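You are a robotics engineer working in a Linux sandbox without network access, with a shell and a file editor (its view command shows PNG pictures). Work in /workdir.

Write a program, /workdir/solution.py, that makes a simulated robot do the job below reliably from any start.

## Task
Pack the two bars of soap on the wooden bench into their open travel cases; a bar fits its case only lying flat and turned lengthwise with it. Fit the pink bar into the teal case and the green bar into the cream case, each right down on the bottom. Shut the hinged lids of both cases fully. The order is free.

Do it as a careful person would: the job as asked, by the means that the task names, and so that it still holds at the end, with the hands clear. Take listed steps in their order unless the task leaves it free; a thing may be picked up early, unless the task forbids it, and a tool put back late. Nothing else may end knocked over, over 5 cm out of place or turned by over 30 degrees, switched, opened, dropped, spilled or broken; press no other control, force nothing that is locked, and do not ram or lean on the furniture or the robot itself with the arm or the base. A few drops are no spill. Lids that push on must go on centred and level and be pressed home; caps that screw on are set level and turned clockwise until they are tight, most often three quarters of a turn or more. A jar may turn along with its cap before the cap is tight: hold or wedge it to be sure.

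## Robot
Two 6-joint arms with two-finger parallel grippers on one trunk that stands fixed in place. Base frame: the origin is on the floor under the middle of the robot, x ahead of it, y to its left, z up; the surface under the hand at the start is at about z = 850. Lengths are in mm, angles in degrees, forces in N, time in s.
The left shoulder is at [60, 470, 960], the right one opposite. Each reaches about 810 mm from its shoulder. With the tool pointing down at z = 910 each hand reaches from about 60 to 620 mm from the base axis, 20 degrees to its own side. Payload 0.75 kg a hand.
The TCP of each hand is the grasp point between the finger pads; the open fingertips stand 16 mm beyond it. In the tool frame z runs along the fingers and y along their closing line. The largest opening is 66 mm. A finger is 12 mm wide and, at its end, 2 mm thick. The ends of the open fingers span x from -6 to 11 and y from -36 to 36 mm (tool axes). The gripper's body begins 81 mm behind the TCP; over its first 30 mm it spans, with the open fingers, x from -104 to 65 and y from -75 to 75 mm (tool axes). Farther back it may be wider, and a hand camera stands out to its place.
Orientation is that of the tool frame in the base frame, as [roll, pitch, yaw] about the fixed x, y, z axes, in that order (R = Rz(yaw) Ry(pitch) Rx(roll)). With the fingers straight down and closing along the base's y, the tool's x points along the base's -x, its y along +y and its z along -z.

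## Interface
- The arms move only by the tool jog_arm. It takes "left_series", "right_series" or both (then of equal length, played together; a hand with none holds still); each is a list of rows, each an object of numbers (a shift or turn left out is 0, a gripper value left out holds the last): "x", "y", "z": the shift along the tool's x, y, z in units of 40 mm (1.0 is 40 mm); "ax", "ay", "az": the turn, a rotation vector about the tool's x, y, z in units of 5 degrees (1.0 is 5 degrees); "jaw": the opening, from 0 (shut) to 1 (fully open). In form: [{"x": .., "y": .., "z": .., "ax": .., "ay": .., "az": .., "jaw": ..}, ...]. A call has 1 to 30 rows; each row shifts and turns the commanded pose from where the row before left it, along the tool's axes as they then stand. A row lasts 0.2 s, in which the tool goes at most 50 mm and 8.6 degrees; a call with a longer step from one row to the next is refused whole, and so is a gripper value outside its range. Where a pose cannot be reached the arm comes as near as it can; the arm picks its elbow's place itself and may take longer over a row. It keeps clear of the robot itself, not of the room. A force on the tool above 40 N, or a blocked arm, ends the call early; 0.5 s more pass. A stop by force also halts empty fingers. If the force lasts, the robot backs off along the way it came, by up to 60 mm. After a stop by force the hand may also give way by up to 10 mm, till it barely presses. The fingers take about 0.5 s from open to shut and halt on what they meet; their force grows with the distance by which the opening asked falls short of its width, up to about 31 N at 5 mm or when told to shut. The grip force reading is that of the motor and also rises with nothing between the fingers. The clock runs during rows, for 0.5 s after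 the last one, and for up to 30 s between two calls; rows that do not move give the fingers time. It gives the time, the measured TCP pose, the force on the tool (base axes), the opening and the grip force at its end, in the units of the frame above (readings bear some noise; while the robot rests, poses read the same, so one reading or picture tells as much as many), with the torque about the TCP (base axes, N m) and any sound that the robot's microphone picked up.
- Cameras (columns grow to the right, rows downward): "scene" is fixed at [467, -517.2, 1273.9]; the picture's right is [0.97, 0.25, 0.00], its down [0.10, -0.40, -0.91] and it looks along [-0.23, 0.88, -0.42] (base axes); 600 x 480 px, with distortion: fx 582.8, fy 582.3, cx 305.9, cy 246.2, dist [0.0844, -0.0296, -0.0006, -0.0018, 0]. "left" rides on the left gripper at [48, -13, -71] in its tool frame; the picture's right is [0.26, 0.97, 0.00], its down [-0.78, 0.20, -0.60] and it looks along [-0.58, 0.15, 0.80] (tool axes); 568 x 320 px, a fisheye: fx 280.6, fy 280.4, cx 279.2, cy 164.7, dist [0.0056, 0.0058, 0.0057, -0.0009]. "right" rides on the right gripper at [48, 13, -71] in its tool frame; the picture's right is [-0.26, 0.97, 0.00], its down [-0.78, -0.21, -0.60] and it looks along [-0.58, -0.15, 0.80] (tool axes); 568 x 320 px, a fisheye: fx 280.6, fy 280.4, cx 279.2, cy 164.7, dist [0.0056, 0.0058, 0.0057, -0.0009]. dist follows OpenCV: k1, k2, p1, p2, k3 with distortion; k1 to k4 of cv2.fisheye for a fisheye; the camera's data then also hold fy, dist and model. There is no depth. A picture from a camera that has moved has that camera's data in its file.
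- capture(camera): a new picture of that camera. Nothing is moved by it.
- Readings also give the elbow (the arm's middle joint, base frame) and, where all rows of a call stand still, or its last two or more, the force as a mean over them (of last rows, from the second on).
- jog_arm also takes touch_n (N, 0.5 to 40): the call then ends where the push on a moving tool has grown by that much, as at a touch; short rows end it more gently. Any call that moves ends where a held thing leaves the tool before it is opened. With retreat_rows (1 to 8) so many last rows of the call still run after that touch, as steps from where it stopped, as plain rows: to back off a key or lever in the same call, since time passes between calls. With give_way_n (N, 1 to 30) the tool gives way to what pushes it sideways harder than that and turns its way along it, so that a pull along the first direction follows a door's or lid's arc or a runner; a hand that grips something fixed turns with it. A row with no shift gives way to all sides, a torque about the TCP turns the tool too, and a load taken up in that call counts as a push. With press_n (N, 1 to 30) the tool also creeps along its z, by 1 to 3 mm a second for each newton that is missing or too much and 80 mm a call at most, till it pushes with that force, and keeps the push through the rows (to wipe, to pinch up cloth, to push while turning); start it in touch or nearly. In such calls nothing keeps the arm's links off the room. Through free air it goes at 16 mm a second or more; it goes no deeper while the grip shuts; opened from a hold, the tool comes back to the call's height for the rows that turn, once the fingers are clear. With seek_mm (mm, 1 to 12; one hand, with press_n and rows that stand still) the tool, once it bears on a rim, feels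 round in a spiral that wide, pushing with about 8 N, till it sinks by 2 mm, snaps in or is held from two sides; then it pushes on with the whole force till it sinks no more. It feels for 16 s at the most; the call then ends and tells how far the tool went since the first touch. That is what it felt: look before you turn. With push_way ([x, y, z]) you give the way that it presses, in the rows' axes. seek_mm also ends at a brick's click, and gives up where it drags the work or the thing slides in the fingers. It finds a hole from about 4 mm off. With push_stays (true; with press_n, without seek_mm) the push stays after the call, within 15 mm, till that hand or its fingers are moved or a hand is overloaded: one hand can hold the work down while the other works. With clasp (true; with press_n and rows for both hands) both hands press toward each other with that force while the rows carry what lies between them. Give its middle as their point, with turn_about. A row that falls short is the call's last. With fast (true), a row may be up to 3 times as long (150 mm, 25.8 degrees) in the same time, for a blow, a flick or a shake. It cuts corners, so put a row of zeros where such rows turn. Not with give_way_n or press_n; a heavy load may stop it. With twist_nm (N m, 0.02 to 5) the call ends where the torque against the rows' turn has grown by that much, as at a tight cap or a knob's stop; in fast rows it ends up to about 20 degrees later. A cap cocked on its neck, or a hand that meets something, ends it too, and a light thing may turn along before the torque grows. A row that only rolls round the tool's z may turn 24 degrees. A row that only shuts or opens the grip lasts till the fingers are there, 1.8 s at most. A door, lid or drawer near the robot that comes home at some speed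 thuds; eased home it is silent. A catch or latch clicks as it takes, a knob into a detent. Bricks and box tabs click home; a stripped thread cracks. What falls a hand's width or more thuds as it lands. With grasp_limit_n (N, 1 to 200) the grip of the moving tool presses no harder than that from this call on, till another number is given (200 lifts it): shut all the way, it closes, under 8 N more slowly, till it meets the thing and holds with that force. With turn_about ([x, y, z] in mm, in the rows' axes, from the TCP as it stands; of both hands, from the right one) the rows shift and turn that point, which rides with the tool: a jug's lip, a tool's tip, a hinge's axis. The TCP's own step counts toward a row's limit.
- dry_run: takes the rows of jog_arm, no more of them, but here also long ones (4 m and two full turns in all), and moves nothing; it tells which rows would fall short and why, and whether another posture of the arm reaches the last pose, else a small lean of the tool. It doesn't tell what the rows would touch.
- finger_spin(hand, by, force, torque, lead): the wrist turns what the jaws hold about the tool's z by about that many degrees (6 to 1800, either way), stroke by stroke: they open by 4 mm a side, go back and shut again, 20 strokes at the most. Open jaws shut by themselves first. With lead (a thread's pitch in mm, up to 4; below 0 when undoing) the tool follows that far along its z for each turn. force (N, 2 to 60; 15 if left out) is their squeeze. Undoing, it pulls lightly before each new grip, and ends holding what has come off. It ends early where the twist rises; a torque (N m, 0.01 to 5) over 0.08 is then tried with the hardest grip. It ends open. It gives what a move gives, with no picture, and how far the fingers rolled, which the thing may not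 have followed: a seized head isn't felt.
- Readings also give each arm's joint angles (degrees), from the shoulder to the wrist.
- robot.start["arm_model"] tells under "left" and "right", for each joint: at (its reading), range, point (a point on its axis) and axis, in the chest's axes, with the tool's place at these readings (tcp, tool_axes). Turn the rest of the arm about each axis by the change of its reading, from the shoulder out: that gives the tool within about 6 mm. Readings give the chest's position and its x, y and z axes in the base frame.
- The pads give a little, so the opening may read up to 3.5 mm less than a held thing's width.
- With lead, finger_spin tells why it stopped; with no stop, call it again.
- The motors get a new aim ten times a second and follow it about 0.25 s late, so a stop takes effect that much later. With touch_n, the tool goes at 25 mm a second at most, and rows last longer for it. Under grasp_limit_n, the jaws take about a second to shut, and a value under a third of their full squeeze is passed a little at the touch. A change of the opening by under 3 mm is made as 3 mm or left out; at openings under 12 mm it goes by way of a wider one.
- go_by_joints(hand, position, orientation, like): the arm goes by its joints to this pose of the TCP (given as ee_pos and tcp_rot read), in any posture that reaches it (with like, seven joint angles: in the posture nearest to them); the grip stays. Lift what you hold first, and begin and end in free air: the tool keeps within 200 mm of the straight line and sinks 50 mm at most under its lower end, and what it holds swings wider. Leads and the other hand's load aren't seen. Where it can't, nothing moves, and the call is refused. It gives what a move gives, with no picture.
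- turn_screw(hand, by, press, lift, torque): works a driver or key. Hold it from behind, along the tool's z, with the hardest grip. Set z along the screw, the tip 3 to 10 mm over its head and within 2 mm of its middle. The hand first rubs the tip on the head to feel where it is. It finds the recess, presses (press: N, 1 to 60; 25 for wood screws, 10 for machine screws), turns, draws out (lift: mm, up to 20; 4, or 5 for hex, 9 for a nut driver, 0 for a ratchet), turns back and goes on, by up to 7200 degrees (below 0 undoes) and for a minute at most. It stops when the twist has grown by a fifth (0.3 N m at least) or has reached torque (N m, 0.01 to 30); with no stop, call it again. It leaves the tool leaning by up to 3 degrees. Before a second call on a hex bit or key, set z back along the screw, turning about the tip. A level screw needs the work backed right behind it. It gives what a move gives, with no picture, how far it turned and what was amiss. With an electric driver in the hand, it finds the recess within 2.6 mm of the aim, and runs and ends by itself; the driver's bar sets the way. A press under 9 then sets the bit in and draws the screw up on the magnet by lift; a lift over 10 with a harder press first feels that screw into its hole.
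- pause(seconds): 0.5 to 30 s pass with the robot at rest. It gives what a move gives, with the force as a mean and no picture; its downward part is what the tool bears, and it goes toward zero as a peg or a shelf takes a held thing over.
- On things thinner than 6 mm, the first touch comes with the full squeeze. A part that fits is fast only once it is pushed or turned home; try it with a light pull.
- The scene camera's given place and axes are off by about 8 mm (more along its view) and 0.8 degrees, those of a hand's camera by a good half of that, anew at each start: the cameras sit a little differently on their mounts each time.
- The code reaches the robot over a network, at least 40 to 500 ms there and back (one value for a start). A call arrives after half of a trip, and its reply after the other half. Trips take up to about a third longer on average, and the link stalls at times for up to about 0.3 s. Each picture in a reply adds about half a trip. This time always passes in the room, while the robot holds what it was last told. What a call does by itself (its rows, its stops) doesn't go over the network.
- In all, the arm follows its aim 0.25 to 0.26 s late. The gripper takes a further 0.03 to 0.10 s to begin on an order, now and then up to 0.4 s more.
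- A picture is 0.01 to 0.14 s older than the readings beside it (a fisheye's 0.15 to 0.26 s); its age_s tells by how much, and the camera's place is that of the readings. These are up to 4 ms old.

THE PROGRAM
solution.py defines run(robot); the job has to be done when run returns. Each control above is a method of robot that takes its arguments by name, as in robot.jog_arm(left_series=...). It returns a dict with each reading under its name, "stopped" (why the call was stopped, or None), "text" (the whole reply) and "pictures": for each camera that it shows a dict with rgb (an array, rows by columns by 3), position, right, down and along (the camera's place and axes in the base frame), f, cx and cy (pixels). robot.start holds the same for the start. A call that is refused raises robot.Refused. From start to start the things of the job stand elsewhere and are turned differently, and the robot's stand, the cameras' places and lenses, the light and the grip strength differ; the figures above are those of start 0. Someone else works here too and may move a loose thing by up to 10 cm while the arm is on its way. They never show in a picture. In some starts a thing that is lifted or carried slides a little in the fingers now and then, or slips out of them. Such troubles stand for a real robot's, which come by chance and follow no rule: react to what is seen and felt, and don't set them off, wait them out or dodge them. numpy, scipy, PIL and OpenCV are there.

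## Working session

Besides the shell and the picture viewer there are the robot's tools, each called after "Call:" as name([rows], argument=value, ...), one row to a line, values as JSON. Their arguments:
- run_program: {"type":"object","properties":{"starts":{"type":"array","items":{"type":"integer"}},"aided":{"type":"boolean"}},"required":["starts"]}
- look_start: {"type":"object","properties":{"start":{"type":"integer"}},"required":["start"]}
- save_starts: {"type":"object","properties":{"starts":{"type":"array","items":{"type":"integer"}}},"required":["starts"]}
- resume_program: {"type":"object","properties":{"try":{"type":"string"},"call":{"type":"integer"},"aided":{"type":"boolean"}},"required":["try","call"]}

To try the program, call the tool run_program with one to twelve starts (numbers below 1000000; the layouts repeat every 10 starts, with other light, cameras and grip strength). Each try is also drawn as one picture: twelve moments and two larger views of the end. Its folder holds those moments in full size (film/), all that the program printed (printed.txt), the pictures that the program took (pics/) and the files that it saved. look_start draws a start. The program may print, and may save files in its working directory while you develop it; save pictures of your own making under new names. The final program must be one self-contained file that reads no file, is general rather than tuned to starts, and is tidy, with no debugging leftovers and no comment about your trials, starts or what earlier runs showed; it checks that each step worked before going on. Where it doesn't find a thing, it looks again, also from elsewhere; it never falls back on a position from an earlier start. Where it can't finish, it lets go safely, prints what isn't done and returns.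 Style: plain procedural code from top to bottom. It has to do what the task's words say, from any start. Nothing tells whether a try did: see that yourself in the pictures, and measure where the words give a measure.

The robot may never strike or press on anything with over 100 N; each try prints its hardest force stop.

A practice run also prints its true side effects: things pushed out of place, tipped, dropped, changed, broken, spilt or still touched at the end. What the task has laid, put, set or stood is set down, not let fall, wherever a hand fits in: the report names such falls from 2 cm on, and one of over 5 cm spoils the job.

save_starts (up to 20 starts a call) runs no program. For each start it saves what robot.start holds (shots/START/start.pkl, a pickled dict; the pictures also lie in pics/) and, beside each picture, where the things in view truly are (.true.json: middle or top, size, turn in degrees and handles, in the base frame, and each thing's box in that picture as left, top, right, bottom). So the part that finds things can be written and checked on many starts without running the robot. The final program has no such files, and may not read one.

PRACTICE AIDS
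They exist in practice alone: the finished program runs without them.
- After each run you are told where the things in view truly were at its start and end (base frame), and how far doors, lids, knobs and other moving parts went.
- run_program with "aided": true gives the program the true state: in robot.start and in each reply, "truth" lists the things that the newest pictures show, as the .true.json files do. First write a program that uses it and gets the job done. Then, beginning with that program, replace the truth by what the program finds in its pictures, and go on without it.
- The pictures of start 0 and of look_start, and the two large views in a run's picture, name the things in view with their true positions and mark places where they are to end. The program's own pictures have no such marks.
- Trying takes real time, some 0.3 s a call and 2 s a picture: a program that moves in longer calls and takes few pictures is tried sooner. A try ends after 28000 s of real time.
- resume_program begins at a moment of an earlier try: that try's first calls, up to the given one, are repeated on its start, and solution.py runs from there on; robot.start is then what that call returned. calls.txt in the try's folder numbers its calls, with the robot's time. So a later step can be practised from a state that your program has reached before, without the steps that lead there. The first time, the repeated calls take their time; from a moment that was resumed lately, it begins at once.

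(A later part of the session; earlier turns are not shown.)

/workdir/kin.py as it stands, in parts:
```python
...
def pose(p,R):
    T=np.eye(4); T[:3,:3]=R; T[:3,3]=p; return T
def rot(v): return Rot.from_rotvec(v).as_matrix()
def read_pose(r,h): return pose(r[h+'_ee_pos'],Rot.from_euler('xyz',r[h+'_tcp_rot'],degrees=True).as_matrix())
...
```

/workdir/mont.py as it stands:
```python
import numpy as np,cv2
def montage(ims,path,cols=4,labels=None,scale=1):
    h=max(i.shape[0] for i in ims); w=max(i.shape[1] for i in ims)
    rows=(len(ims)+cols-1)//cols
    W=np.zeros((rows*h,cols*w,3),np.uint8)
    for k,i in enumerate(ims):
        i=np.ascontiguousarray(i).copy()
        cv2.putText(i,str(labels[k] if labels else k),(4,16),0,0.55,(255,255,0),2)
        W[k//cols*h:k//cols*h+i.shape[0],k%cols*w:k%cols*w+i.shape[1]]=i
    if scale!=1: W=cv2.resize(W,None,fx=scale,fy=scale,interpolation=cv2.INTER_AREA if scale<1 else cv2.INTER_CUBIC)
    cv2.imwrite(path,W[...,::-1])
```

View /workdir/pics/m2.png

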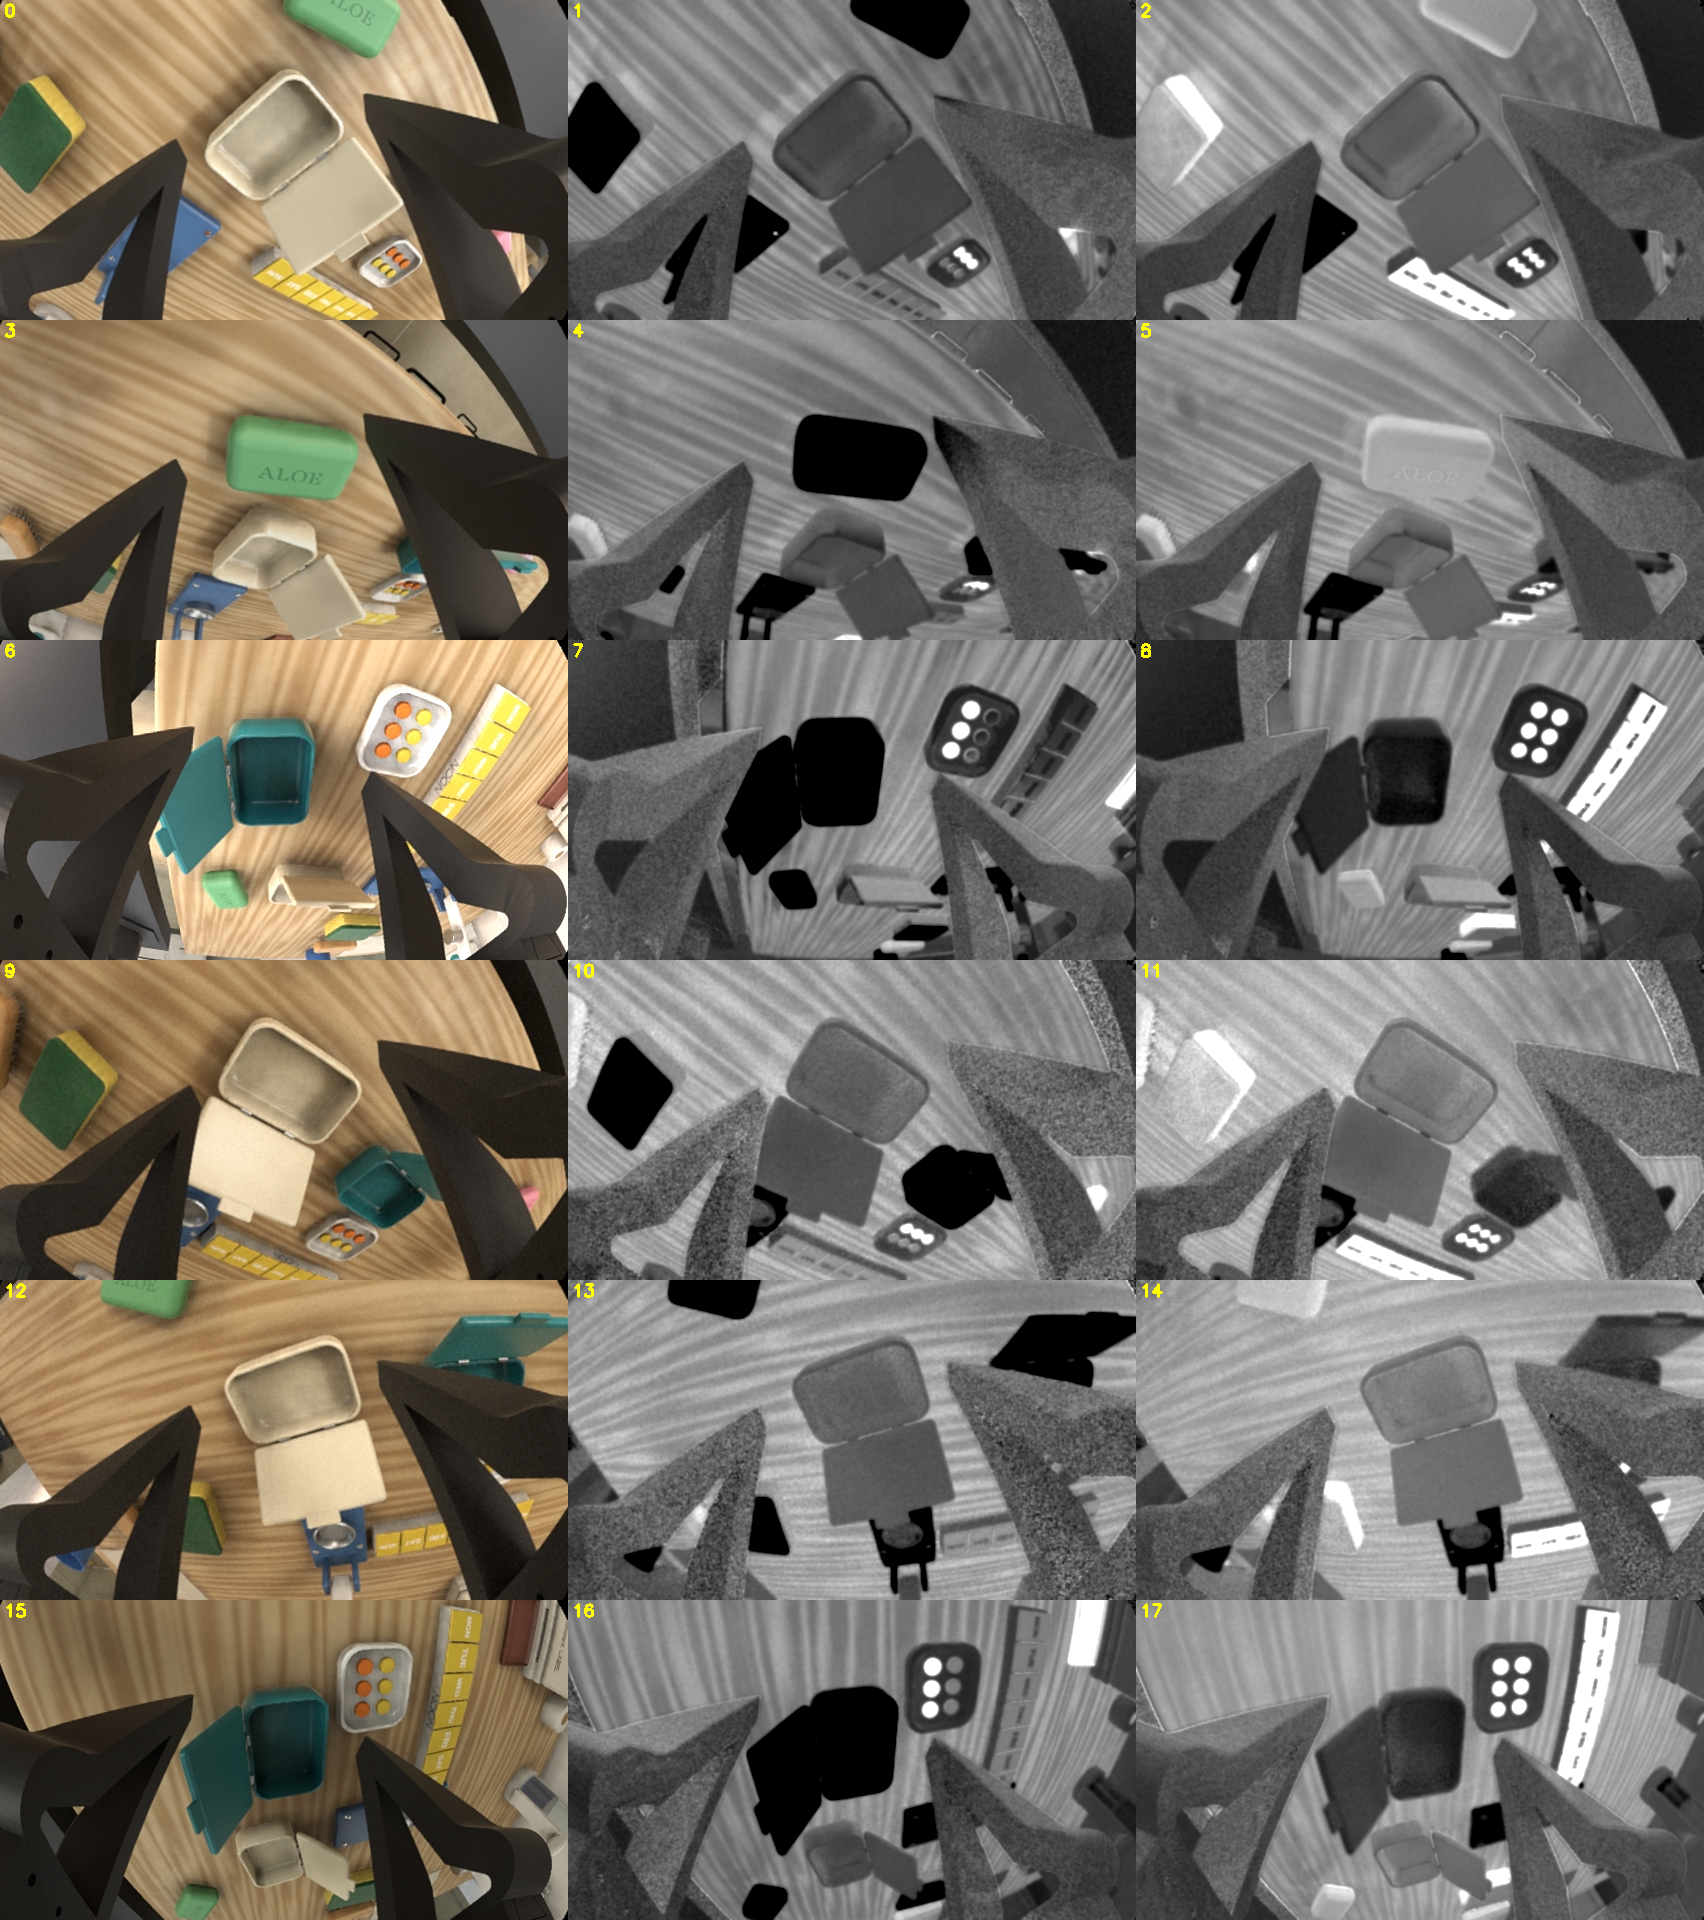

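```bash
cd /workdir; cat > fit0.py <<'E'
import numpy as np,cv2,pickle
from kin import *
from scipy.ndimage import map_coordinates
from scipy.optimize import least_squares
inv=np.linalg.inv
def tf(T,P): return P@T[:3,:3].T+T[:3,3]
def cam_pose(p):
    return pose(p['position'],Rot.from_matrix(np.array([p['right'],p['down'],p['along']]).T).as_matrix())
def project(p,P):
    r=np.hypot(P[...,0],P[...,1])+1e-9; k=p['dist']
    if p['model']=='fisheye':
        t=np.arctan2(r,P[...,2]); t2=t*t
        s=t*(1+t2*(k[0]+t2*(k[1]+t2*(k[2]+t2*k[3]))))/r
        return np.stack([p['f']*s*P[...,0]+p['cx'],p['fy']*s*P[...,1]+p['cy']],-1)
    x=P[...,0]/P[...,2]; y=P[...,1]/P[...,2]; r2=x*x+y*y; s=1+k[0]*r2+k[1]*r2*r2
    return np.stack([p['f']*(x*s+2*k[2]*x*y+k[3]*(r2+2*x*x))+p['cx'],p['fy']*(y*s+k[2]*(r2+2*y*y)+2*k[3]*x*y)+p['cy']],-1)
def rbox(lo,hi,r,n=6):
    a=np.linspace(0,np.pi/2,n); A,B=np.meshgrid(a,a)
    d=np.stack([np.cos(A)*np.cos(B),np.sin(A)*np.cos(B),np.sin(B)],-1).reshape(-1,3)*r
    lo=np.array(lo,float);hi=np.array(hi,float);c=(lo+hi)/2;h=(hi-lo)/2-r
    return np.vstack([c+(h+d)*[i,j,k] for i in(1,-1) for j in(1,-1) for k in(1,-1)])
def ring(a,b,r,z,n=7):
    out=[]
    for k,(i,j) in enumerate([(1,1),(-1,1),(-1,-1),(1,-1)]):
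        t=np.linspace(0,np.pi/2,n)+k*np.pi/2
        out.append(np.c_[i*(a-r)+r*np.cos(t),j*(b-r)+r*np.sin(t),np.full(n,z)])
    return np.vstack(out)
G=dict(bar_r=9.5,bar_a=39,bar_b=25,bar_h=26,a=47,b=32,r=12,h=30,rb=3,lid_a=47,lid0=0,lid1=64,t0=0.5,t1=6.5,lid_r=2,tab_a=12,tab1=74,tt0=1.5,tt1=4,ia=44,ib=29,ir=9)
def bar_parts(G): return [rbox([-G['bar_a'],-G['bar_b'],0],[G['bar_a'],G['bar_b'],G['bar_h']],G['bar_r'])]
def case_parts(G,ang=125.3):
    rb=G['rb']
    body=np.vstack([ring(G['a'],G['b'],G['r'],G['h'])]+[ring(G['a']-rb*(1-np.sin(t)),G['b']-rb*(1-np.sin(t)),G['r']-rb*(1-np.sin(t)),rb*(1-np.cos(t))) for t in (0,.5,1,1.57)])
    H=pose([0,32,31],rot([-np.radians(ang),0,0]))
    lid=tf(H,rbox([-G['lid_a'],-G['lid1'],G['t0']],[G['lid_a'],-G['lid0'],G['t1']],G['lid_r'],4))
    tab=tf(H,rbox([-G['tab_a'],-G['tab1'],G['tt0']],[G['tab_a'],-60,G['tt1']],0.7,3))
    return [body,lid,tab]
def hull(Pc):
    d=Pc.mean(0); d/=np.linalg.norm(d); a=np.cross([0,1,0],d); a/=np.linalg.norm(a); b=np.cross(d,a)
    uv=np.c_[Pc@a,Pc@b]/(Pc@d)[:,None]
    return cv2.convexHull((uv*1000).astype(np.float32),returnPoints=False)[:,0]
def outline(p,T,V,step=3.0,idx=None):
    "returns i,j,w (sample = V[i]*(1-w)+V[j]*w), px, normal"
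    Pc=tf(T,V)
    i=hull(Pc) if idx is None else idx
    j=np.roll(i,-1); px=project(p,Pc)
    L=np.linalg.norm(px[j]-px[i],axis=1); c=np.r_[0,np.cumsum(L)]
    s=np.arange(0.5,c[-1],step); k=np.searchsorted(c,s,'right')-1; w=((s-c[k])/L[k])[:,None]
    i=i[k];j=j[k]
    P=Pc[i]*(1-w)+Pc[j]*w; uv=project(p,P); d=Pc[j]-Pc[i]
    t=project(p,P+0.01*d/np.linalg.norm(d,axis=1)[:,None])-uv; t/=np.linalg.norm(t,axis=1)[:,None]
    n=np.c_[t[:,1],-t[:,0]]
    if ((uv-uv.mean(0))*n).sum()<0: n=-n
    return i,j,w,uv,n
def inside(poly,pts,margin):
    c=poly.astype(np.float32)
    return np.array([cv2.pointPolygonTest(c,(float(x),float(y)),True)>-margin for x,y in pts],bool)
def finger_mask(p,h):
    m=np.zeros((320,568),np.uint8)
    L=np.array([[200,70],[200,110],[115,320],[0,320],[0,110]]);R=np.array([[372,118],[355,150],[372,320],[568,320],[568,225],[500,195]])
    if h=='right': L=L*[-1,1]+[558,10];R=R*[-1,1]+[558,10]
    cv2.fillPoly(m,[L,R],1)
    return m>0
def samples(p,T,parts,G,mask):
    out=[]; polys=[outline(p,T,V) for V in parts]
    for k,(i,j,w,uv,n) in enumerate(polys):
        ok=np.ones(len(uv),bool)
        for m,o in enumerate(polys):
            if m!=k: ok&=~inside(o[3],uv+n*2,1.5)
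        out.append((k,i[ok],j[ok],w[ok],uv[ok],n[ok]))
    return out
def features(rgb,kind):
    im=cv2.GaussianBlur(rgb.astype(np.float32),(0,0),0.6)
    return im
def search(im,uv,n,R,kind):
    s=np.arange(-R-2,R+2.01,0.5)
    X=uv[:,None,:]+n[:,None,:]*s[None,:,None]
    t=np.c_[-n[:,1],n[:,0]]
    prof=0
    for o in (-1,0,1):
        Y=(X+t[:,None,:]*o).astype(np.float32)
        prof=prof+cv2.remap(im,Y[...,0],Y[...,1],cv2.INTER_LINEAR,borderMode=cv2.BORDER_REPLICATE)/3
    l=np.log(prof+8)
    c=(l[...,0]-l[...,1])*{'pink':-1}.get(kind,1)
    if kind=='cream': c=(l[...,0]-l[...,2])*2
    if kind=='pink': c=c+(l[...,1]-l[...,2])
    g=c[:,6:]-c[:,:-6]; sg=s[3:-3]
    k=g.argmax(1); ar=np.arange(len(k))
    strength=g[ar,k]
    # 50% crossing in colour space
    k=np.clip(k+3,5,len(s)-6)
    win=prof[ar[:,None],k[:,None]+np.arange(-5,6)]
    if kind=='cream':
        w=c[ar[:,None],k[:,None]+np.arange(-5,6)]; d=np.maximum(np.diff(w,axis=1),0)**2
    else:
        ax=win[:,-1]-win[:,0]; w=(win*ax[:,None]).sum(-1); d=np.maximum(np.diff(w,axis=1),0)**2
    off=(d*(np.arange(-5,5)+.5)).sum(1)/(d.sum(1)+1e-9)*0.5
    return s[k]+off,strength
def delta(x,c): 
    R=rot(x[3:6]); return pose(c-R@c+x[:3],R)
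def measure(p,h,T,parts,kind,R,im,mask):
    Ps=[];Q=[];N=[];ids=[]
    for k,i,j,w,uv,n in samples(p,T,parts,G,mask):
        ok=(uv[:,0]>3)&(uv[:,0]<564)&(uv[:,1]>3)&(uv[:,1]<316)
        ok[ok]=~mask[uv[ok,1].astype(int),uv[ok,0].astype(int)]
        if ok.sum()<1: continue
        i,j,w,uv,n=i[ok],j[ok],w[ok],uv[ok],n[ok]
        d,st=search(im,uv,n,R,kind)
        ok=st>(0.12 if kind=='cream' else 0.25)
        ids.append(np.c_[np.full(ok.sum(),k),i[ok],j[ok],w[ok]]); Q.append((uv+n*d[:,None])[ok]);N.append(n[ok])
    if not ids: return None
    return np.vstack(ids),np.vstack(Q),np.vstack(N)
def points(parts,ids):
    off=np.r_[0,np.cumsum([len(v) for v in parts])]; V=np.vstack(parts); k=ids[:,0].astype(int); w=ids[:,3:]
    return V[off[k]+ids[:,1].astype(int)]*(1-w)+V[off[k]+ids[:,2].astype(int)]*w
def fit(p,h,T,parts,kind,radii=(25,20,14,8,5,3,3)):
    im=features(p['rgb'],kind); mask=finger_mask(p,h); T0=T.copy()
    for R in radii:
        m=measure(p,h,T,parts,kind,R,im,mask)
        if m is None or len(m[0])<15: return T,None,99
        ids,Q,N=m; P=tf(T,points(parts,ids)); c=P.mean(0)
        def res(x):
            D=delta(x,c)
            e=((project(p,tf(D,P))-Q)*N).sum(1)
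            return np.r_[e,x[3:]*(60 if R>8 else 5),x[2]*(0.3 if R>8 else 0.02)]
        s=least_squares(res,np.zeros(6),loss='cauchy',f_scale=max(0.4,R/6),x_scale=[1,1,1,.01,.01,.01])
        T=delta(s.x,c)@T
    return T,m,np.median(np.abs(s.fun[:-4]))
def draw(p,T,parts,m,scale=2,im=None):
    if im is None: im=cv2.resize(p['rgb'],None,fx=scale,fy=scale,interpolation=cv2.INTER_CUBIC)
    for V in parts:
        uv=outline(p,T,V)[3]
        for x,y in uv: cv2.circle(im,(int((x+.5)*scale),int((y+.5)*scale)),1,(255,0,0),-1)
    return im
def obj_pose(t): return pose([t['centre'][0],t['centre'][1],850],rot([0,0,np.radians(t['yaw'])]))
def truth(things):
    bars=sorted([t for t in things if t['name']=='soap bar'],key=lambda t:t['centre'][1])
    cases=sorted([t for t in things if t['name']=='soap case' and 'centre' in t],key=lambda t:t['centre'][1])
    return dict(green=obj_pose(bars[0]),pink=obj_pose(bars[1]),cream=obj_pose(cases[0]),teal=obj_pose(cases[1]))
E
cat > a2.py <<'E'
from fit0 import *
from mont import montage
np.set_printoptions(suppress=True,linewidth=200,precision=1)
out=[]
for run in ('004_start2','004_start6'):
    log=pickle.load(open(f'runs/{run}/log.pkl','rb')); W=truth(log[0][3]['truth']); ims=[]
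    for k,(h,Tc,r,c) in enumerate(log):
        if Tc is None: continue
        p=c['pictures'][h]; n=(k-1)%35
        kind={'right':('cream','green'),'left':('teal','pink')}[h][n>=22]
        parts=bar_parts(G) if n>=22 else case_parts(G)
        C=cam_pose(p); T,m,e=fit(p,h,inv(C)@W[kind],parts,kind)
        Ct=W[kind]@inv(T); tool=read_pose(r,h); tt=Ct@inv(C)@tool
        print(run,k,kind,'e%.2f'%e,len(m[0]) if m else 0,'dTCP',tt[:3,3]-tool[:3,3],'drot base',Rot.from_matrix(Ct[:3,:3]@C[:3,:3].T).as_rotvec(degrees=True),'tool',Rot.from_matrix(tool[:3,:3].T@tt[:3,:3]).as_rotvec(degrees=True),r[h+'_joint angles'])
        out.append((run,k,h,kind,p,r,T,W[kind],e))
        if k%4==1: ims.append(draw(p,T,parts,m)[:600,250:900])
    montage(ims[:12],f'pics/m_{run}.png',4,scale=0.75)
pickle.dump(out,open('fits0.pkl','wb'))
E
python3 a2.py
```

```text
004_start2 1 cream e0.23 183 dTCP [-0.4 -3.3 -1.2] drot base [-0.7  2.8  5.3] tool [-1.6  2.7 -5.2] [43.5, 27.5, 0.0, 65.1, 4.8, 92.8, -12.8]
004_start2 2 cream e0.21 154 dTCP [-3.5 -8.7 -5.3] drot base [0.2 1.9 4.7] tool [-1.9 -0.4 -4.7] [42.0, 19.3, 0.0, 76.1, 0.1, 83.8, -54.3]
004_start2 3 cream e0.22 117 dTCP [-4.9 -9.4 -7. ] drot base [0.3 0.8 3.9] tool [-0.8 -1.  -3.7] [40.4, 15.8, 0.0, 85.2, 1.2, 71.4, -73.8]
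004_start2 4 cream e0.32 165 dTCP [ 4.7 -5.3 -5.5] drot base [-1.2  1.   4.7] tool [ 1.3  1.8 -4.4] [51.0, 11.1, 0.0, 92.5, 2.2, 59.0, 74.4]
004_start2 5 cream e0.28 157 dTCP [ 2.9 -5.  -1.4] drot base [-0.3  3.1  5.2] tool [ 0.8  3.  -5.2] [49.4, 34.0, 0.0, 51.9, 3.3, 99.5, 49.0]
004_start2 6 cream e0.19 133 dTCP [-1.9 -9.8 -4.8] drot base [-0.6  2.6  4.2] tool [-2.3 -0.7 -4.4] [45.4, 23.6, 0.0, 73.1, -5.7, 82.5, -67.2]
004_start2 7 cream e0.25 163 dTCP [ 5.3 -6.7 -4. ] drot base [-1.4  1.9  4.5] tool [ 1.8  1.7 -4.5] [54.5, 19.6, 0.0, 80.1, -4.6, 69.6, 87.9]
004_start2 8 cream e0.24 139 dTCP [ 4.6 -7.6 -2.7] drot base [-1.   2.6  4.8] tool [ 1.1  2.4 -4.8] [56.5, 22.8, 0.0, 71.4, -6.4, 80.8, 73.8]
004_start2 9 cream e0.37 179 dTCP [ 0.4 -5.2 -3.6] drot base [-1.5  2.7  4.8] tool [-1.3  2.6 -4.8] [49.5, 16.4, 0.0, 81.1, -2.7, 80.8, -0.5]
004_start2 10 cream e0.36 166 dTCP [ 0.5 -9.  -5.4] drot base [-1.3  2.8  4.9] tool [-2.8  0.3 -5. ] [46.5, 13.7, 0.0, 85.8, -6.0, 74.7, -48.2]
004_start2 11 cream e0.29 153 dTCP [-1.8 -8.4 -4.7] drot base [-1.5  2.6  4.3] tool [-2.4  0.4 -4.6] [47.4, 18.9, 0.0, 73.8, -8.5, 85.7, -54.7]
004_start2 12 cream e0.23 160 dTCP [ 5.4 -5.9 -4. ] drot base [-1.2  2.6  5.3] tool [ 3.   0.8 -5.1] [48.9, 36.9, 0.0, 48.6, 3.2, 94.5, 96.1]
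004_start2 13 cream e0.32 140 dTCP [-3.  -7.7 -2.6] drot base [-1.5  2.9  4.2] tool [-2.5  0.4 -4.7] [46.6, 30.4, 0.0, 57.6, -8.3, 97.6, -65.6]
004_start2 14 cream e0.22 169 dTCP [-0.1 -4.3 -2.4] drot base [-0.5  2.7  4.8] tool [-0.9  2.5 -4.9] [46.6, 27.4, 0.0, 67.0, 2.6, 90.5, 7.0]
004_start2 15 cream e0.34 168 dTCP [ 5.5 -5.2 -4.4] drot base [-1.1  1.2  4.8] tool [ 2.2  1.3 -4.4] [49.0, 14.5, 0.0, 84.7, 5.2, 63.8, 94.9]
004_start2 16 cream e0.40 169 dTCP [ 5.3 -6.  -5.8] drot base [-1.5  0.6  4.2] tool [ 1.6  1.1 -4.1] [52.3, 9.0, 0.0, 94.1, 0.2, 55.5, 93.0]
004_start2 17 cream e0.24 134 dTCP [-4.2 -9.2 -2.8] drot base [-0.2  2.1  4.3] tool [-1.7 -0.4 -4.4] [43.4, 30.8, 0.0, 59.4, -2.4, 94.0, -70.2]
004_start2 18 cream e0.21 178 dTCP [-0.7 -3.8 -2.5] drot base [-1.9  3.   4.7] tool [-2.1  2.7 -4.8] [46.5, 18.3, 0.0, 77.7, -2.1, 84.1, -23.6]
004_start2 19 cream e0.20 132 dTCP [ -3.4 -10.5  -5.9] drot base [-0.   2.   4.2] tool [-1.7 -0.9 -4.3] [44.4, 20.1, 0.0, 73.8, -4.2, 83.9, -62.5]
004_start2 20 cream e0.27 161 dTCP [-4.7 -9.  -4.2] drot base [1.3 1.5 4.8] tool [-1.7 -1.  -4.8] [38.3, 24.4, 0.0, 67.6, 5.7, 90.6, -57.4]
004_start2 21 cream e0.38 144 dTCP [ 5.6 -6.5 -5.4] drot base [-2.3  1.4  4.5] tool [ 1.6  1.8 -4.7] [57.7, 11.3, 0.0, 92.7, -8.8, 61.8, 71.9]
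004_start2 22 cream e0.22 126 dTCP [-4.  -8.5 -2.2] drot base [0.8 2.2 4.7] tool [-2.1 -1.1 -4.7] [37.0, 31.1, 0.0, 57.2, 6.0, 96.8, -75.4]
004_start2 23 green e0.17 123 dTCP [-1.3 -5.3 -6.3] drot base [-2.6 -1.   4.1] tool [ 1.7  1.  -4.5] [57.5, -0.6, 0.0, 115.5, -4.0, 53.4, 18.5]
004_start2 24 green e0.15 121 dTCP [ 4.3 -5.6 -4.8] drot base [-1.8 -0.2  4.9] tool [ 1.4  1.1 -4.9] [56.7, -5.1, 0.0, 119.9, 3.0, 43.1, 77.3]
004_start2 25 green e0.16 109 dTCP [-2.5 -2.1 -6.7] drot base [-2.1 -2.   4.3] tool [ 1.4  0.3 -5. ] [52.7, -10.4, 0.0, 125.9, 9.1, 43.1, 22.5]
004_start2 26 green e0.13 120 dTCP [ 1.7 -7.2 -5. ] drot base [-1.3 -0.2  4.9] tool [ 0.7  0.2 -5. ] [59.3, 5.2, 0.0, 105.6, -3.6, 60.7, 68.0]
004_start2 27 green e0.12 124 dTCP [-0.9 -9.  -2.9] drot base [0.5 0.2 5.5] tool [-0.4 -0.  -5.5] [57.4, 13.5, 0.0, 92.8, -0.4, 76.1, 54.4]
004_start2 28 green e0.11 130 dTCP [-1.3 -7.9 -2.6] drot base [-1.7  2.   4.7] tool [-2.   1.4 -4.8] [53.8, 10.3, 0.0, 100.4, -3.7, 70.1, -40.3]
004_start2 29 green e0.09 118 dTCP [-2.5 -7.4 -2.9] drot base [-2.1  0.8  4.5] tool [-1.1  1.7 -4.6] [52.6, 3.1, 0.0, 108.9, -2.1, 62.1, -36.2]
004_start2 30 green e0.12 108 dTCP [-2.8 -7.2 -3.1] drot base [-2.3  0.7  4.4] tool [-1.4  1.7 -4.5] [51.1, -1.9, 0.0, 113.1, -1.3, 59.0, -44.7]
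004_start2 36 teal e0.30 154 dTCP [2.8 0.9 2.6] drot base [ 2.8 -1.9  3. ] tool [-1.9 -2.7 -3.1] [58.1, 22.7, 0.0, 67.9, 6.4, 88.7, 73.4]
004_start2 37 teal e0.26 155 dTCP [2.1 2.1 2.1] drot base [ 2.2 -2.2  2. ] tool [-2.6 -1.9 -1.8] [59.5, 12.8, 0.0, 85.2, 4.1, 77.3, 47.1]
004_start2 38 teal e0.28 136 dTCP [-1.3  8.9  1.6] drot base [ 0.8 -2.   2.3] tool [-2.3  1.  -1.9] [49.9, 4.9, 0.0, 99.2, 4.2, 67.3, -45.0]
004_start2 39 teal e0.36 163 dTCP [0.7 4.1 1.1] drot base [ 0.7 -2.4  2. ] tool [-1.9  1.9 -1.6] [54.3, 4.8, 0.0, 98.3, -5.5, 67.3, -58.2]
004_start2 40 teal e0.27 157 dTCP [ 3.2 -2.9  4. ] drot base [ 2.9 -2.6  2.7] tool [-2.1 -3.2 -2.8] [65.3, 28.6, 0.0, 63.3, -5.5, 91.0, 84.3]
004_start2 41 teal e0.44 149 dTCP [11.9  7.2  2.7] drot base [1.6 3.  2.2] tool [ 2.5  2.1 -2.3] [51.1, 21.7, 0.0, 74.2, 6.0, 91.1, -20.5]
004_start2 42 teal e0.62 178 dTCP [-3.3  0.2 10.8] drot base [ 5.3 -5.4  2.6] tool [ 0.2  7.6 -2.5] [45.9, 19.6, 0.0, 79.1, 5.6, 80.3, -94.0]
004_start2 43 teal e0.43 166 dTCP [2.5 0.4 3.7] drot base [ 2.8 -2.3  2.6] tool [-3.  -1.9 -2.8] [59.6, 20.8, 0.0, 70.7, 3.7, 90.3, 49.3]
004_start2 44 teal e0.31 172 dTCP [0.8 1.8 1.2] drot base [ 2.4 -0.3  1.2] tool [-1.6 -2.  -0.7] [56.0, 3.4, 0.0, 102.1, 11.3, 52.3, 87.9]
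004_start2 45 teal e0.34 143 dTCP [1.9 4.5 6.4] drot base [ 1.1 -2.8  2.5] tool [-1.8  2.1 -2.7] [57.3, 19.3, 0.0, 75.1, -7.9, 88.8, -52.8]
004_start2 46 teal e0.35 146 dTCP [-9.9  0.5 11.5] drot base [ 4.8 -7.   4.3] tool [-1.3  8.1 -4.8] [44.3, 27.5, 0.0, 64.0, 7.2, 93.9, -96.2]
004_start2 47 teal e0.23 149 dTCP [3.6 2.4 5. ] drot base [ 2.1 -1.5  2.1] tool [-2.4  0.8 -2.2] [58.0, 19.8, 0.0, 79.6, -0.5, 84.1, 5.8]
004_start2 48 teal e0.31 123 dTCP [5.6 5.7 7.6] drot base [ 1.6 -0.1  2.6] tool [-0.9  1.3 -2.7] [57.0, 14.5, 0.0, 83.5, 1.0, 83.3, 0.4]
004_start2 49 teal e0.19 113 dTCP [1.9 2.6 9.6] drot base [ 1.7 -1.5  2.2] tool [-2.4  0.5 -1.9] [65.1, 10.5, 0.0, 90.8, -8.0, 76.3, 19.4]
004_start2 50 teal e0.46 134 dTCP [1.1 4.  6.8] drot base [ 1.6 -3.1  2.8] tool [-2.1  2.5 -3. ] [55.4, 20.1, 0.0, 71.3, -5.6, 93.1, -53.3]
004_start2 51 teal e0.21 116 dTCP [2.  2.  4.6] drot base [ 1.9 -2.1  1.9] tool [-2.8 -1.1 -1.7] [62.5, 12.3, 0.0, 87.4, -1.8, 76.8, 37.0]
004_start2 52 teal e0.39 158 dTCP [7.5 5.2 4.4] drot base [2.2 0.9 2.4] tool [-0.3  2.  -2.7] [52.1, 20.8, 0.0, 76.0, 7.5, 88.4, -3.8]
004_start2 53 teal e0.35 116 dTCP [2.6 5.4 8.3] drot base [ 1.6 -0.6  2.1] tool [-1.7  0.9 -1.9] [59.9, 7.9, 0.0, 95.1, -2.0, 71.1, 10.5]
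004_start2 54 teal e0.59 136 dTCP [-1.8  4.2  5.1] drot base [ 2.6 -3.5  3.6] tool [-2.6  3.3 -3.8] [51.0, 18.3, 0.0, 76.6, 1.1, 87.8, -54.5]
004_start2 55 teal e0.41 178 dTCP [-0.6  0.6  5.4] drot base [ 2.4 -2.4  2.8] tool [-0.3 -3.6 -2.5] [58.9, 21.7, 0.0, 72.0, 3.9, 81.2, 94.1]
004_start2 56 teal e0.23 111 dTCP [0.7 5.4 8.4] drot base [ 1.6 -0.2  2.1] tool [-1.8  0.6 -1.8] [59.9, 2.8, 0.0, 102.4, 0.7, 62.8, 24.7]
004_start2 57 teal e0.15 178 dTCP [0.5 1.4 3.1] drot base [ 1.6 -1.1  1.4] tool [-1.5 -1.7 -0.7] [63.3, 2.6, 0.0, 105.6, -2.5, 50.9, 75.7]
004_start2 58 pink e0.14 69 dTCP [0.6 4.5 0.3] drot base [ 1.7 -3.1  1.7] tool [-3.6 -0.4 -1.7] [44.1, -17.2, 0.0, 125.8, -3.3, 69.5, -9.0]
004_start2 59 pink e0.19 75 dTCP [-2.9  4.4 -0.9] drot base [ 2.6 -3.8  1. ] tool [-1.  -4.6 -0.7] [41.7, -11.8, 0.0, 121.7, 5.7, 67.5, 60.1]
004_start2 60 pink e0.11 112 dTCP [-5.5  3.  -3.5] drot base [ 2.2 -3.8  1.8] tool [-2.3 -4.1 -0.1] [39.5, -29.8, 0.0, 140.4, 9.1, 50.1, 35.5]
004_start2 61 pink e0.18 68 dTCP [-3.3  3.5  0.1] drot base [ 3.  -3.5  2.4] tool [-4.7  0.3 -2.2] [36.9, -19.0, 0.0, 126.3, 3.6, 70.0, -18.0]
004_start2 62 pink e0.11 82 dTCP [2.7 3.2 1.8] drot base [ 2.8 -1.3  1.7] tool [-0.7 -2.9 -1.9] [42.7, -2.7, 0.0, 112.6, 3.9, 73.0, 92.2]
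004_start2 63 pink e0.18 74 dTCP [ 4.5 11.9 -2.6] drot base [-2.7 -1.6  1.3] tool [-2.1 -2.2 -1.6] [41.9, -7.7, 0.0, 116.8, -7.5, 75.3, -62.4]
004_start2 64 pink e0.13 74 dTCP [-2.6  4.2 -1.1] drot base [ 2.  -2.5  1.3] tool [-1.6 -3.  -0.4] [40.8, -24.0, 0.0, 134.7, 7.6, 54.6, 46.7]
004_start2 65 pink e0.16 76 dTCP [3.9 6.1 0. ] drot base [ 1.  -1.5  0.9] tool [-1.8 -0.2 -0.9] [41.4, -10.4, 0.0, 122.2, -0.7, 70.6, -9.2]
004_start6 1 cream e0.24 168 dTCP [ 7.8 -2.6 -1.1] drot base [-1.7  0.   1.7] tool [ 1.1  1.5 -1.5] [41.7, 29.5, 0.0, 61.8, 4.7, 94.1, -12.4]
004_start6 2 cream e0.25 142 dTCP [4.3 2.4 0.9] drot base [-2.5 -0.5  1.1] tool [ 0.3  2.5 -1.1] [40.0, 20.8, 0.0, 73.9, 0.2, 84.4, -54.1]
004_start6 3 cream e0.38 134 dTCP [2.9 2.6 0.2] drot base [-2.1 -0.6  1.2] tool [-0.3  2.  -1.5] [38.6, 17.4, 0.0, 82.9, 1.1, 72.0, -73.8]
004_start6 4 cream e0.19 131 dTCP [ 1.2 -7.6 -5.2] drot base [-2.7 -1.6  2. ] tool [ 1.6 -1.9 -2.8] [49.0, 12.7, 0.0, 90.4, 2.3, 59.6, 74.3]
004_start6 5 cream e0.25 176 dTCP [ 6.5 -7.9 -0.2] drot base [-1.9  0.2  1.5] tool [ 2.   0.1 -1.3] [47.5, 36.6, 0.0, 47.5, 3.2, 101.4, 49.0]
004_start6 6 cream e0.21 145 dTCP [5.3 2.3 0.4] drot base [-2.2  0.3  1.5] tool [-1.   1.8 -1.7] [43.6, 25.5, 0.0, 70.2, -5.8, 83.8, -67.2]
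004_start6 7 cream e0.15 147 dTCP [ 2.3 -7.  -3.1] drot base [-3.3 -0.9  1.5] tool [ 2.  -2.3 -2.1] [52.5, 21.1, 0.0, 78.1, -4.6, 69.9, 87.9]
004_start6 8 cream e0.23 138 dTCP [ 3.8 -5.9 -1.3] drot base [-3.3 -0.9  1.2] tool [ 2.6 -1.8 -1.7] [54.5, 24.7, 0.0, 68.3, -6.3, 82.3, 73.4]
004_start6 9 cream e0.30 161 dTCP [ 6.7 -4.  -2.1] drot base [-1.4 -0.8  1.4] tool [ 1.5  0.5 -1.4] [47.5, 18.1, 0.0, 78.8, -2.6, 81.7, -0.8]
004_start6 10 cream e0.18 135 dTCP [6.2 2.2 1.8] drot base [-2.7 -0.   1.3] tool [-0.1  2.4 -1.7] [44.4, 15.5, 0.0, 83.3, -6.0, 75.5, -48.4]
004_start6 11 cream e0.34 144 dTCP [17.6 13.1  7.6] drot base [-6.3  4.1  1.9] tool [-5.   5.2 -3. ] [45.4, 20.6, 0.0, 71.3, -8.5, 86.5, -54.9]
004_start6 12 cream e0.22 167 dTCP [ 4.1 -7.4 -0.3] drot base [-2.5  1.   0.9] tool [ 2.4 -1.2 -0.7] [46.9, 39.1, 0.0, 44.7, 3.5, 96.1, 96.0]
004_start6 13 cream e0.18 142 dTCP [ 5.4  2.2 -0.5] drot base [-1.9  0.3  1.1] tool [-0.7  1.7 -1.2] [44.6, 32.7, 0.0, 54.0, -8.2, 98.9, -65.8]
004_start6 14 cream e0.26 180 dTCP [ 7.9 -2.8 -0.3] drot base [-2.4  0.4  1.3] tool [ 1.8  1.8 -1.1] [44.6, 29.1, 0.0, 64.4, 2.7, 91.5, 7.0]
004_start6 15 cream e0.25 155 dTCP [  5.9 -10.6  -1.2] drot base [-1.2  1.7  2. ] tool [ 2.3  0.8 -1.6] [47.1, 16.1, 0.0, 82.5, 5.2, 64.6, 94.6]
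004_start6 16 cream e0.26 137 dTCP [ 1.1 -8.3 -5. ] drot base [-2.4 -0.8  2. ] tool [ 1.3 -1.4 -2.6] [50.0, 10.3, 0.0, 92.5, 0.9, 55.6, 92.6]
004_start6 17 cream e0.22 144 dTCP [5.1 2.4 0.2] drot base [-2.   0.3  1.2] tool [-1.   1.8 -1.2] [41.6, 32.7, 0.0, 56.1, -2.5, 95.4, -70.2]
004_start6 18 cream e0.23 158 dTCP [ 7.5 -1.1  0.6] drot base [-2.   0.   1.4] tool [ 0.8  1.9 -1.4] [44.4, 19.7, 0.0, 75.7, -2.1, 84.4, -23.8]
004_start6 19 cream e0.22 131 dTCP [6.3 3.4 1.2] drot base [-2.6  0.3  1.4] tool [-1.   2.4 -1.6] [42.5, 21.7, 0.0, 71.3, -4.3, 84.9, -62.6]
004_start6 20 cream e0.29 147 dTCP [5.7 2.8 0.6] drot base [-2.5  0.1  1.4] tool [-0.4  2.6 -1.2] [36.5, 26.4, 0.0, 64.6, 5.6, 91.7, -57.4]
004_start6 21 cream e0.23 135 dTCP [ 2.7 -9.4 -3.8] drot base [-2.2 -2.   2.1] tool [ 1.1 -2.  -2.8] [55.5, 12.6, 0.0, 90.9, -8.6, 62.0, 71.6]
004_start6 22 cream e0.25 127 dTCP [7.6 5.3 3.1] drot base [-3.2  1.1  2. ] tool [-2.3  2.8 -1.5] [35.2, 33.4, 0.0, 53.3, 5.8, 98.6, -74.8]
004_start6 23 green e0.16 119 dTCP [ 6.7 -4.5  0.1] drot base [-2.1 -1.1  1.4] tool [ 2.   0.3 -1.9] [52.4, -9.3, 0.0, 124.7, -4.4, 52.8, 19.5]
004_start6 24 green e0.14 118 dTCP [ 1.5 -4.8 -3.1] drot base [-3.6 -1.6  1.4] tool [ 2.3 -2.3 -2.5] [51.5, -14.1, 0.0, 128.6, 2.7, 43.0, 78.0]
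004_start6 25 green e0.16 104 dTCP [ 3.9 -4.4 -1.6] drot base [-2.5 -1.   1.4] tool [ 2.2  0.4 -2.1] [46.6, -20.1, 0.0, 134.3, 9.1, 43.8, 22.7]
004_start6 26 green e0.15 120 dTCP [ 3.  -4.5 -0.9] drot base [-4.1 -2.2  1.2] tool [ 3.3 -2.9 -1.9] [54.2, -2.9, 0.0, 115.6, -3.6, 59.0, 69.0]
004_start6 27 green e0.12 113 dTCP [ 2.8 -3.2 -0.3] drot base [-4.4 -2.4  1.2] tool [ 4.3 -2.7 -1. ] [52.0, 5.2, 0.0, 104.0, -0.2, 73.4, 54.9]
004_start6 28 green e0.14 129 dTCP [ 4.9 -1.   0.1] drot base [-1.3 -1.2  1.4] tool [ 1.3  1.3 -1.4] [48.0, 2.0, 0.0, 110.8, -3.8, 67.9, -40.2]
004_start6 29 green e0.16 118 dTCP [ 5.1 -1.4  0.2] drot base [-1.4 -1.   1.4] tool [ 1.1  1.2 -1.6] [46.5, -5.5, 0.0, 118.4, -1.8, 60.9, -36.6]
004_start6 30 green e0.14 108 dTCP [ 4.  -0.7 -0.7] drot base [-1.4 -1.2  1.3] tool [ 1.1  1.2 -1.6] [45.0, -10.7, 0.0, 122.4, -1.2, 58.2, -44.8]
004_start6 36 teal e0.32 159 dTCP [-0.1 -0.6  7.6] drot base [ 4.5 -0.8 -3.5] tool [-4.4 -0.2  3.7] [49.9, 34.5, 0.0, 49.3, 3.7, 90.5, 47.3]
004_start6 37 teal e0.29 134 dTCP [4.5 8.7 6.6] drot base [ 4.1 -1.5 -5.1] tool [-1.1  3.7  5.5] [42.5, 25.4, 0.0, 70.9, 3.7, 75.6, -43.0]
004_start6 38 teal e0.43 164 dTCP [5.3 7.  4.7] drot base [ 3.5 -1.6 -4.3] tool [-0.6  2.9  4.9] [45.8, 25.3, 0.0, 68.9, -5.5, 76.2, -58.5]
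004_start6 39 teal e0.32 155 dTCP [6.1 5.4 2.4] drot base [ 2.3 -1.5 -3.3] tool [0.6 2.6 3.4] [39.0, 45.0, 0.0, 34.1, 5.5, 98.1, -90.2]
004_start6 40 teal e0.36 162 dTCP [-1.1  0.5  2.4] drot base [ 3.4 -1.7 -4.4] tool [-2.  -1.8  5.1] [46.9, 23.5, 0.0, 74.9, 10.3, 59.6, 89.8]
004_start6 41 teal e0.41 146 dTCP [0.7 3.  6.9] drot base [ 4.  -1.4 -4.5] tool [-4.   1.6  4.4] [48.7, 45.2, 0.0, 34.5, -0.4, 102.3, 5.5]
004_start6 42 teal e0.24 125 dTCP [2.7 5.  8.7] drot base [ 3.5 -0.2 -4. ] tool [-2.6  2.5  3.9] [47.8, 39.4, 0.0, 44.8, 1.2, 97.6, 0.4]
004_start6 43 teal e0.19 124 dTCP [0.3 4.1 7.8] drot base [ 3.7 -1.1 -4.1] tool [-3.2  1.   4.5] [54.4, 32.7, 0.0, 58.2, -7.9, 86.9, 16.0]
004_start6 44 teal e0.33 137 dTCP [-0.8  0.1  9.4] drot base [ 4.8 -0.8 -3.3] tool [-4.5  0.8  3.7] [52.5, 33.3, 0.0, 52.8, -1.9, 89.0, 35.3]
004_start6 45 teal e0.25 112 dTCP [0.8 6.4 7.4] drot base [ 3.6 -0.9 -4.5] tool [-2.9  1.6  4.8] [50.4, 29.3, 0.0, 64.4, -1.9, 81.0, 9.6]
004_start6 46 teal e0.47 137 dTCP [-0.9  3.6  7.4] drot base [ 4.9 -2.  -1.4] tool [-1.5  5.1  1.1] [43.1, 50.4, 0.0, 21.4, 0.9, 110.9, -53.0]
004_start6 47 teal e0.20 111 dTCP [-2.2  6.5  8.8] drot base [ 3.6 -0.6 -4.5] tool [-2.6  1.5  5. ] [50.2, 22.9, 0.0, 75.3, 0.5, 70.3, 23.4]
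004_start6 48 teal e0.40 159 dTCP [-4.3  5.6  9.2] drot base [ 2.8 -0.5 -5.4] tool [-1.8  0.5  5.9] [52.6, 22.5, 0.0, 79.0, -1.2, 58.4, 73.3]
004_start6 49 teal e0.28 119 dTCP [ 3.9  6.1 11.9] drot base [ 4.3 -0.2 -4.3] tool [-2.1  3.4  4.6] [49.2, 32.2, 0.0, 53.6, -3.1, 92.1, -12.0]
004_start6 50 teal e0.48 191 dTCP [-1.6  1.   2.8] drot base [ 3.4 -1.1 -2.8] tool [-3.3 -1.7  2.7] [49.2, 53.3, 0.0, 18.8, 5.5, 106.4, 64.7]
004_start6 51 teal e0.33 124 dTCP [-5.8  3.4  9. ] drot base [ 4.5 -0.7 -4. ] tool [-3.9  1.1  4.6] [48.1, 18.7, 0.0, 83.6, 7.7, 59.5, 39.4]
004_start6 52 teal e0.34 114 dTCP [ 5.8  8.3 11.6] drot base [ 3.6  0.8 -3.9] tool [-0.9  3.7  3.8] [45.2, 31.5, 0.0, 54.3, 3.3, 91.8, -15.0]
004_start6 53 teal e0.18 180 dTCP [-1.3  2.1  4.1] drot base [ 4.  -1.3 -4.4] tool [-3.6 -0.4  4.9] [48.7, 25.4, 0.0, 71.4, 6.2, 69.7, 50.5]
004_start6 54 teal e0.25 130 dTCP [3.5 4.8 8.7] drot base [ 3.4  0.1 -3.6] tool [-1.9  2.9  3.6] [48.1, 44.9, 0.0, 34.0, -0.9, 103.8, -10.0]
004_start6 55 teal e0.46 149 dTCP [-3.2  0.4  9.2] drot base [ 3.5 -0.8 -4.7] tool [-1.7 -0.9  5.6] [56.8, 24.3, 0.0, 75.2, -9.2, 60.4, 95.6]
004_start6 56 teal e0.31 151 dTCP [-0.3 -1.3  4.6] drot base [ 4.3 -1.3 -3.4] tool [-3.8 -2.   3.8] [52.6, 40.3, 0.0, 39.6, 0.3, 93.9, 66.1]
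004_start6 57 teal e0.39 141 dTCP [-0.5 -0.5  4.2] drot base [ 3.7 -1.8 -3.7] tool [-1.8 -2.5  4.5] [52.1, 30.2, 0.0, 62.6, 0.6, 71.3, 91.0]
004_start6 58 pink e0.13 102 dTCP [-1.1  9.   1.8] drot base [ 3.  -1.7 -4.7] tool [-2.   2.4  4.9] [22.1, -11.7, 0.0, 121.7, 7.2, 67.5, -50.8]
004_start6 59 pink e0.15 109 dTCP [-3.6 -3.2  1. ] drot base [ 6.5 -2.4 -4.4] tool [-4.5 -4.6  5.2] [35.3, -11.8, 0.0, 120.6, 4.5, 63.7, 62.4]
004_start6 60 pink e0.13 110 dTCP [0.9 9.5 3.4] drot base [ 2.5 -1.  -5. ] tool [-2.2  1.5  5. ] [30.0, -8.5, 0.0, 119.2, 1.7, 68.6, -23.2]
004_start6 61 pink e0.12 118 dTCP [-0.7 -0.3  4. ] drot base [ 4.5 -2.2 -5.1] tool [-2.9 -4.3  4.9] [44.4, 0.3, 0.0, 111.3, -8.4, 72.8, 69.3]
004_start6 62 pink e0.12 108 dTCP [3.7 7.  4.4] drot base [ 3.6 -1.8 -4.5] tool [-0.5  2.3  5.5] [35.1, -20.5, 0.0, 133.2, -13.5, 49.8, -77.3]
004_start6 63 pink e0.11 107 dTCP [10.2  9.3  2.7] drot base [ 2.   1.4 -5.2] tool [ 2.1 -0.1  5.3] [26.3, -11.2, 0.0, 120.4, -1.3, 62.0, -103.0]
004_start6 64 pink e0.15 104 dTCP [-0.4  1.8  6.4] drot base [ 5.1 -1.9 -4.5] tool [-5.6  0.4  4.3] [42.2, -5.7, 0.0, 113.9, -8.0, 76.8, 12.8]
004_start6 65 pink e0.19 112 dTCP [3.6 6.  7.1] drot base [ 3.3  0.1 -4.7] tool [-3.   1.4  4.7] [39.5, -3.8, 0.0, 113.8, -6.5, 75.0, 6.8]
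```

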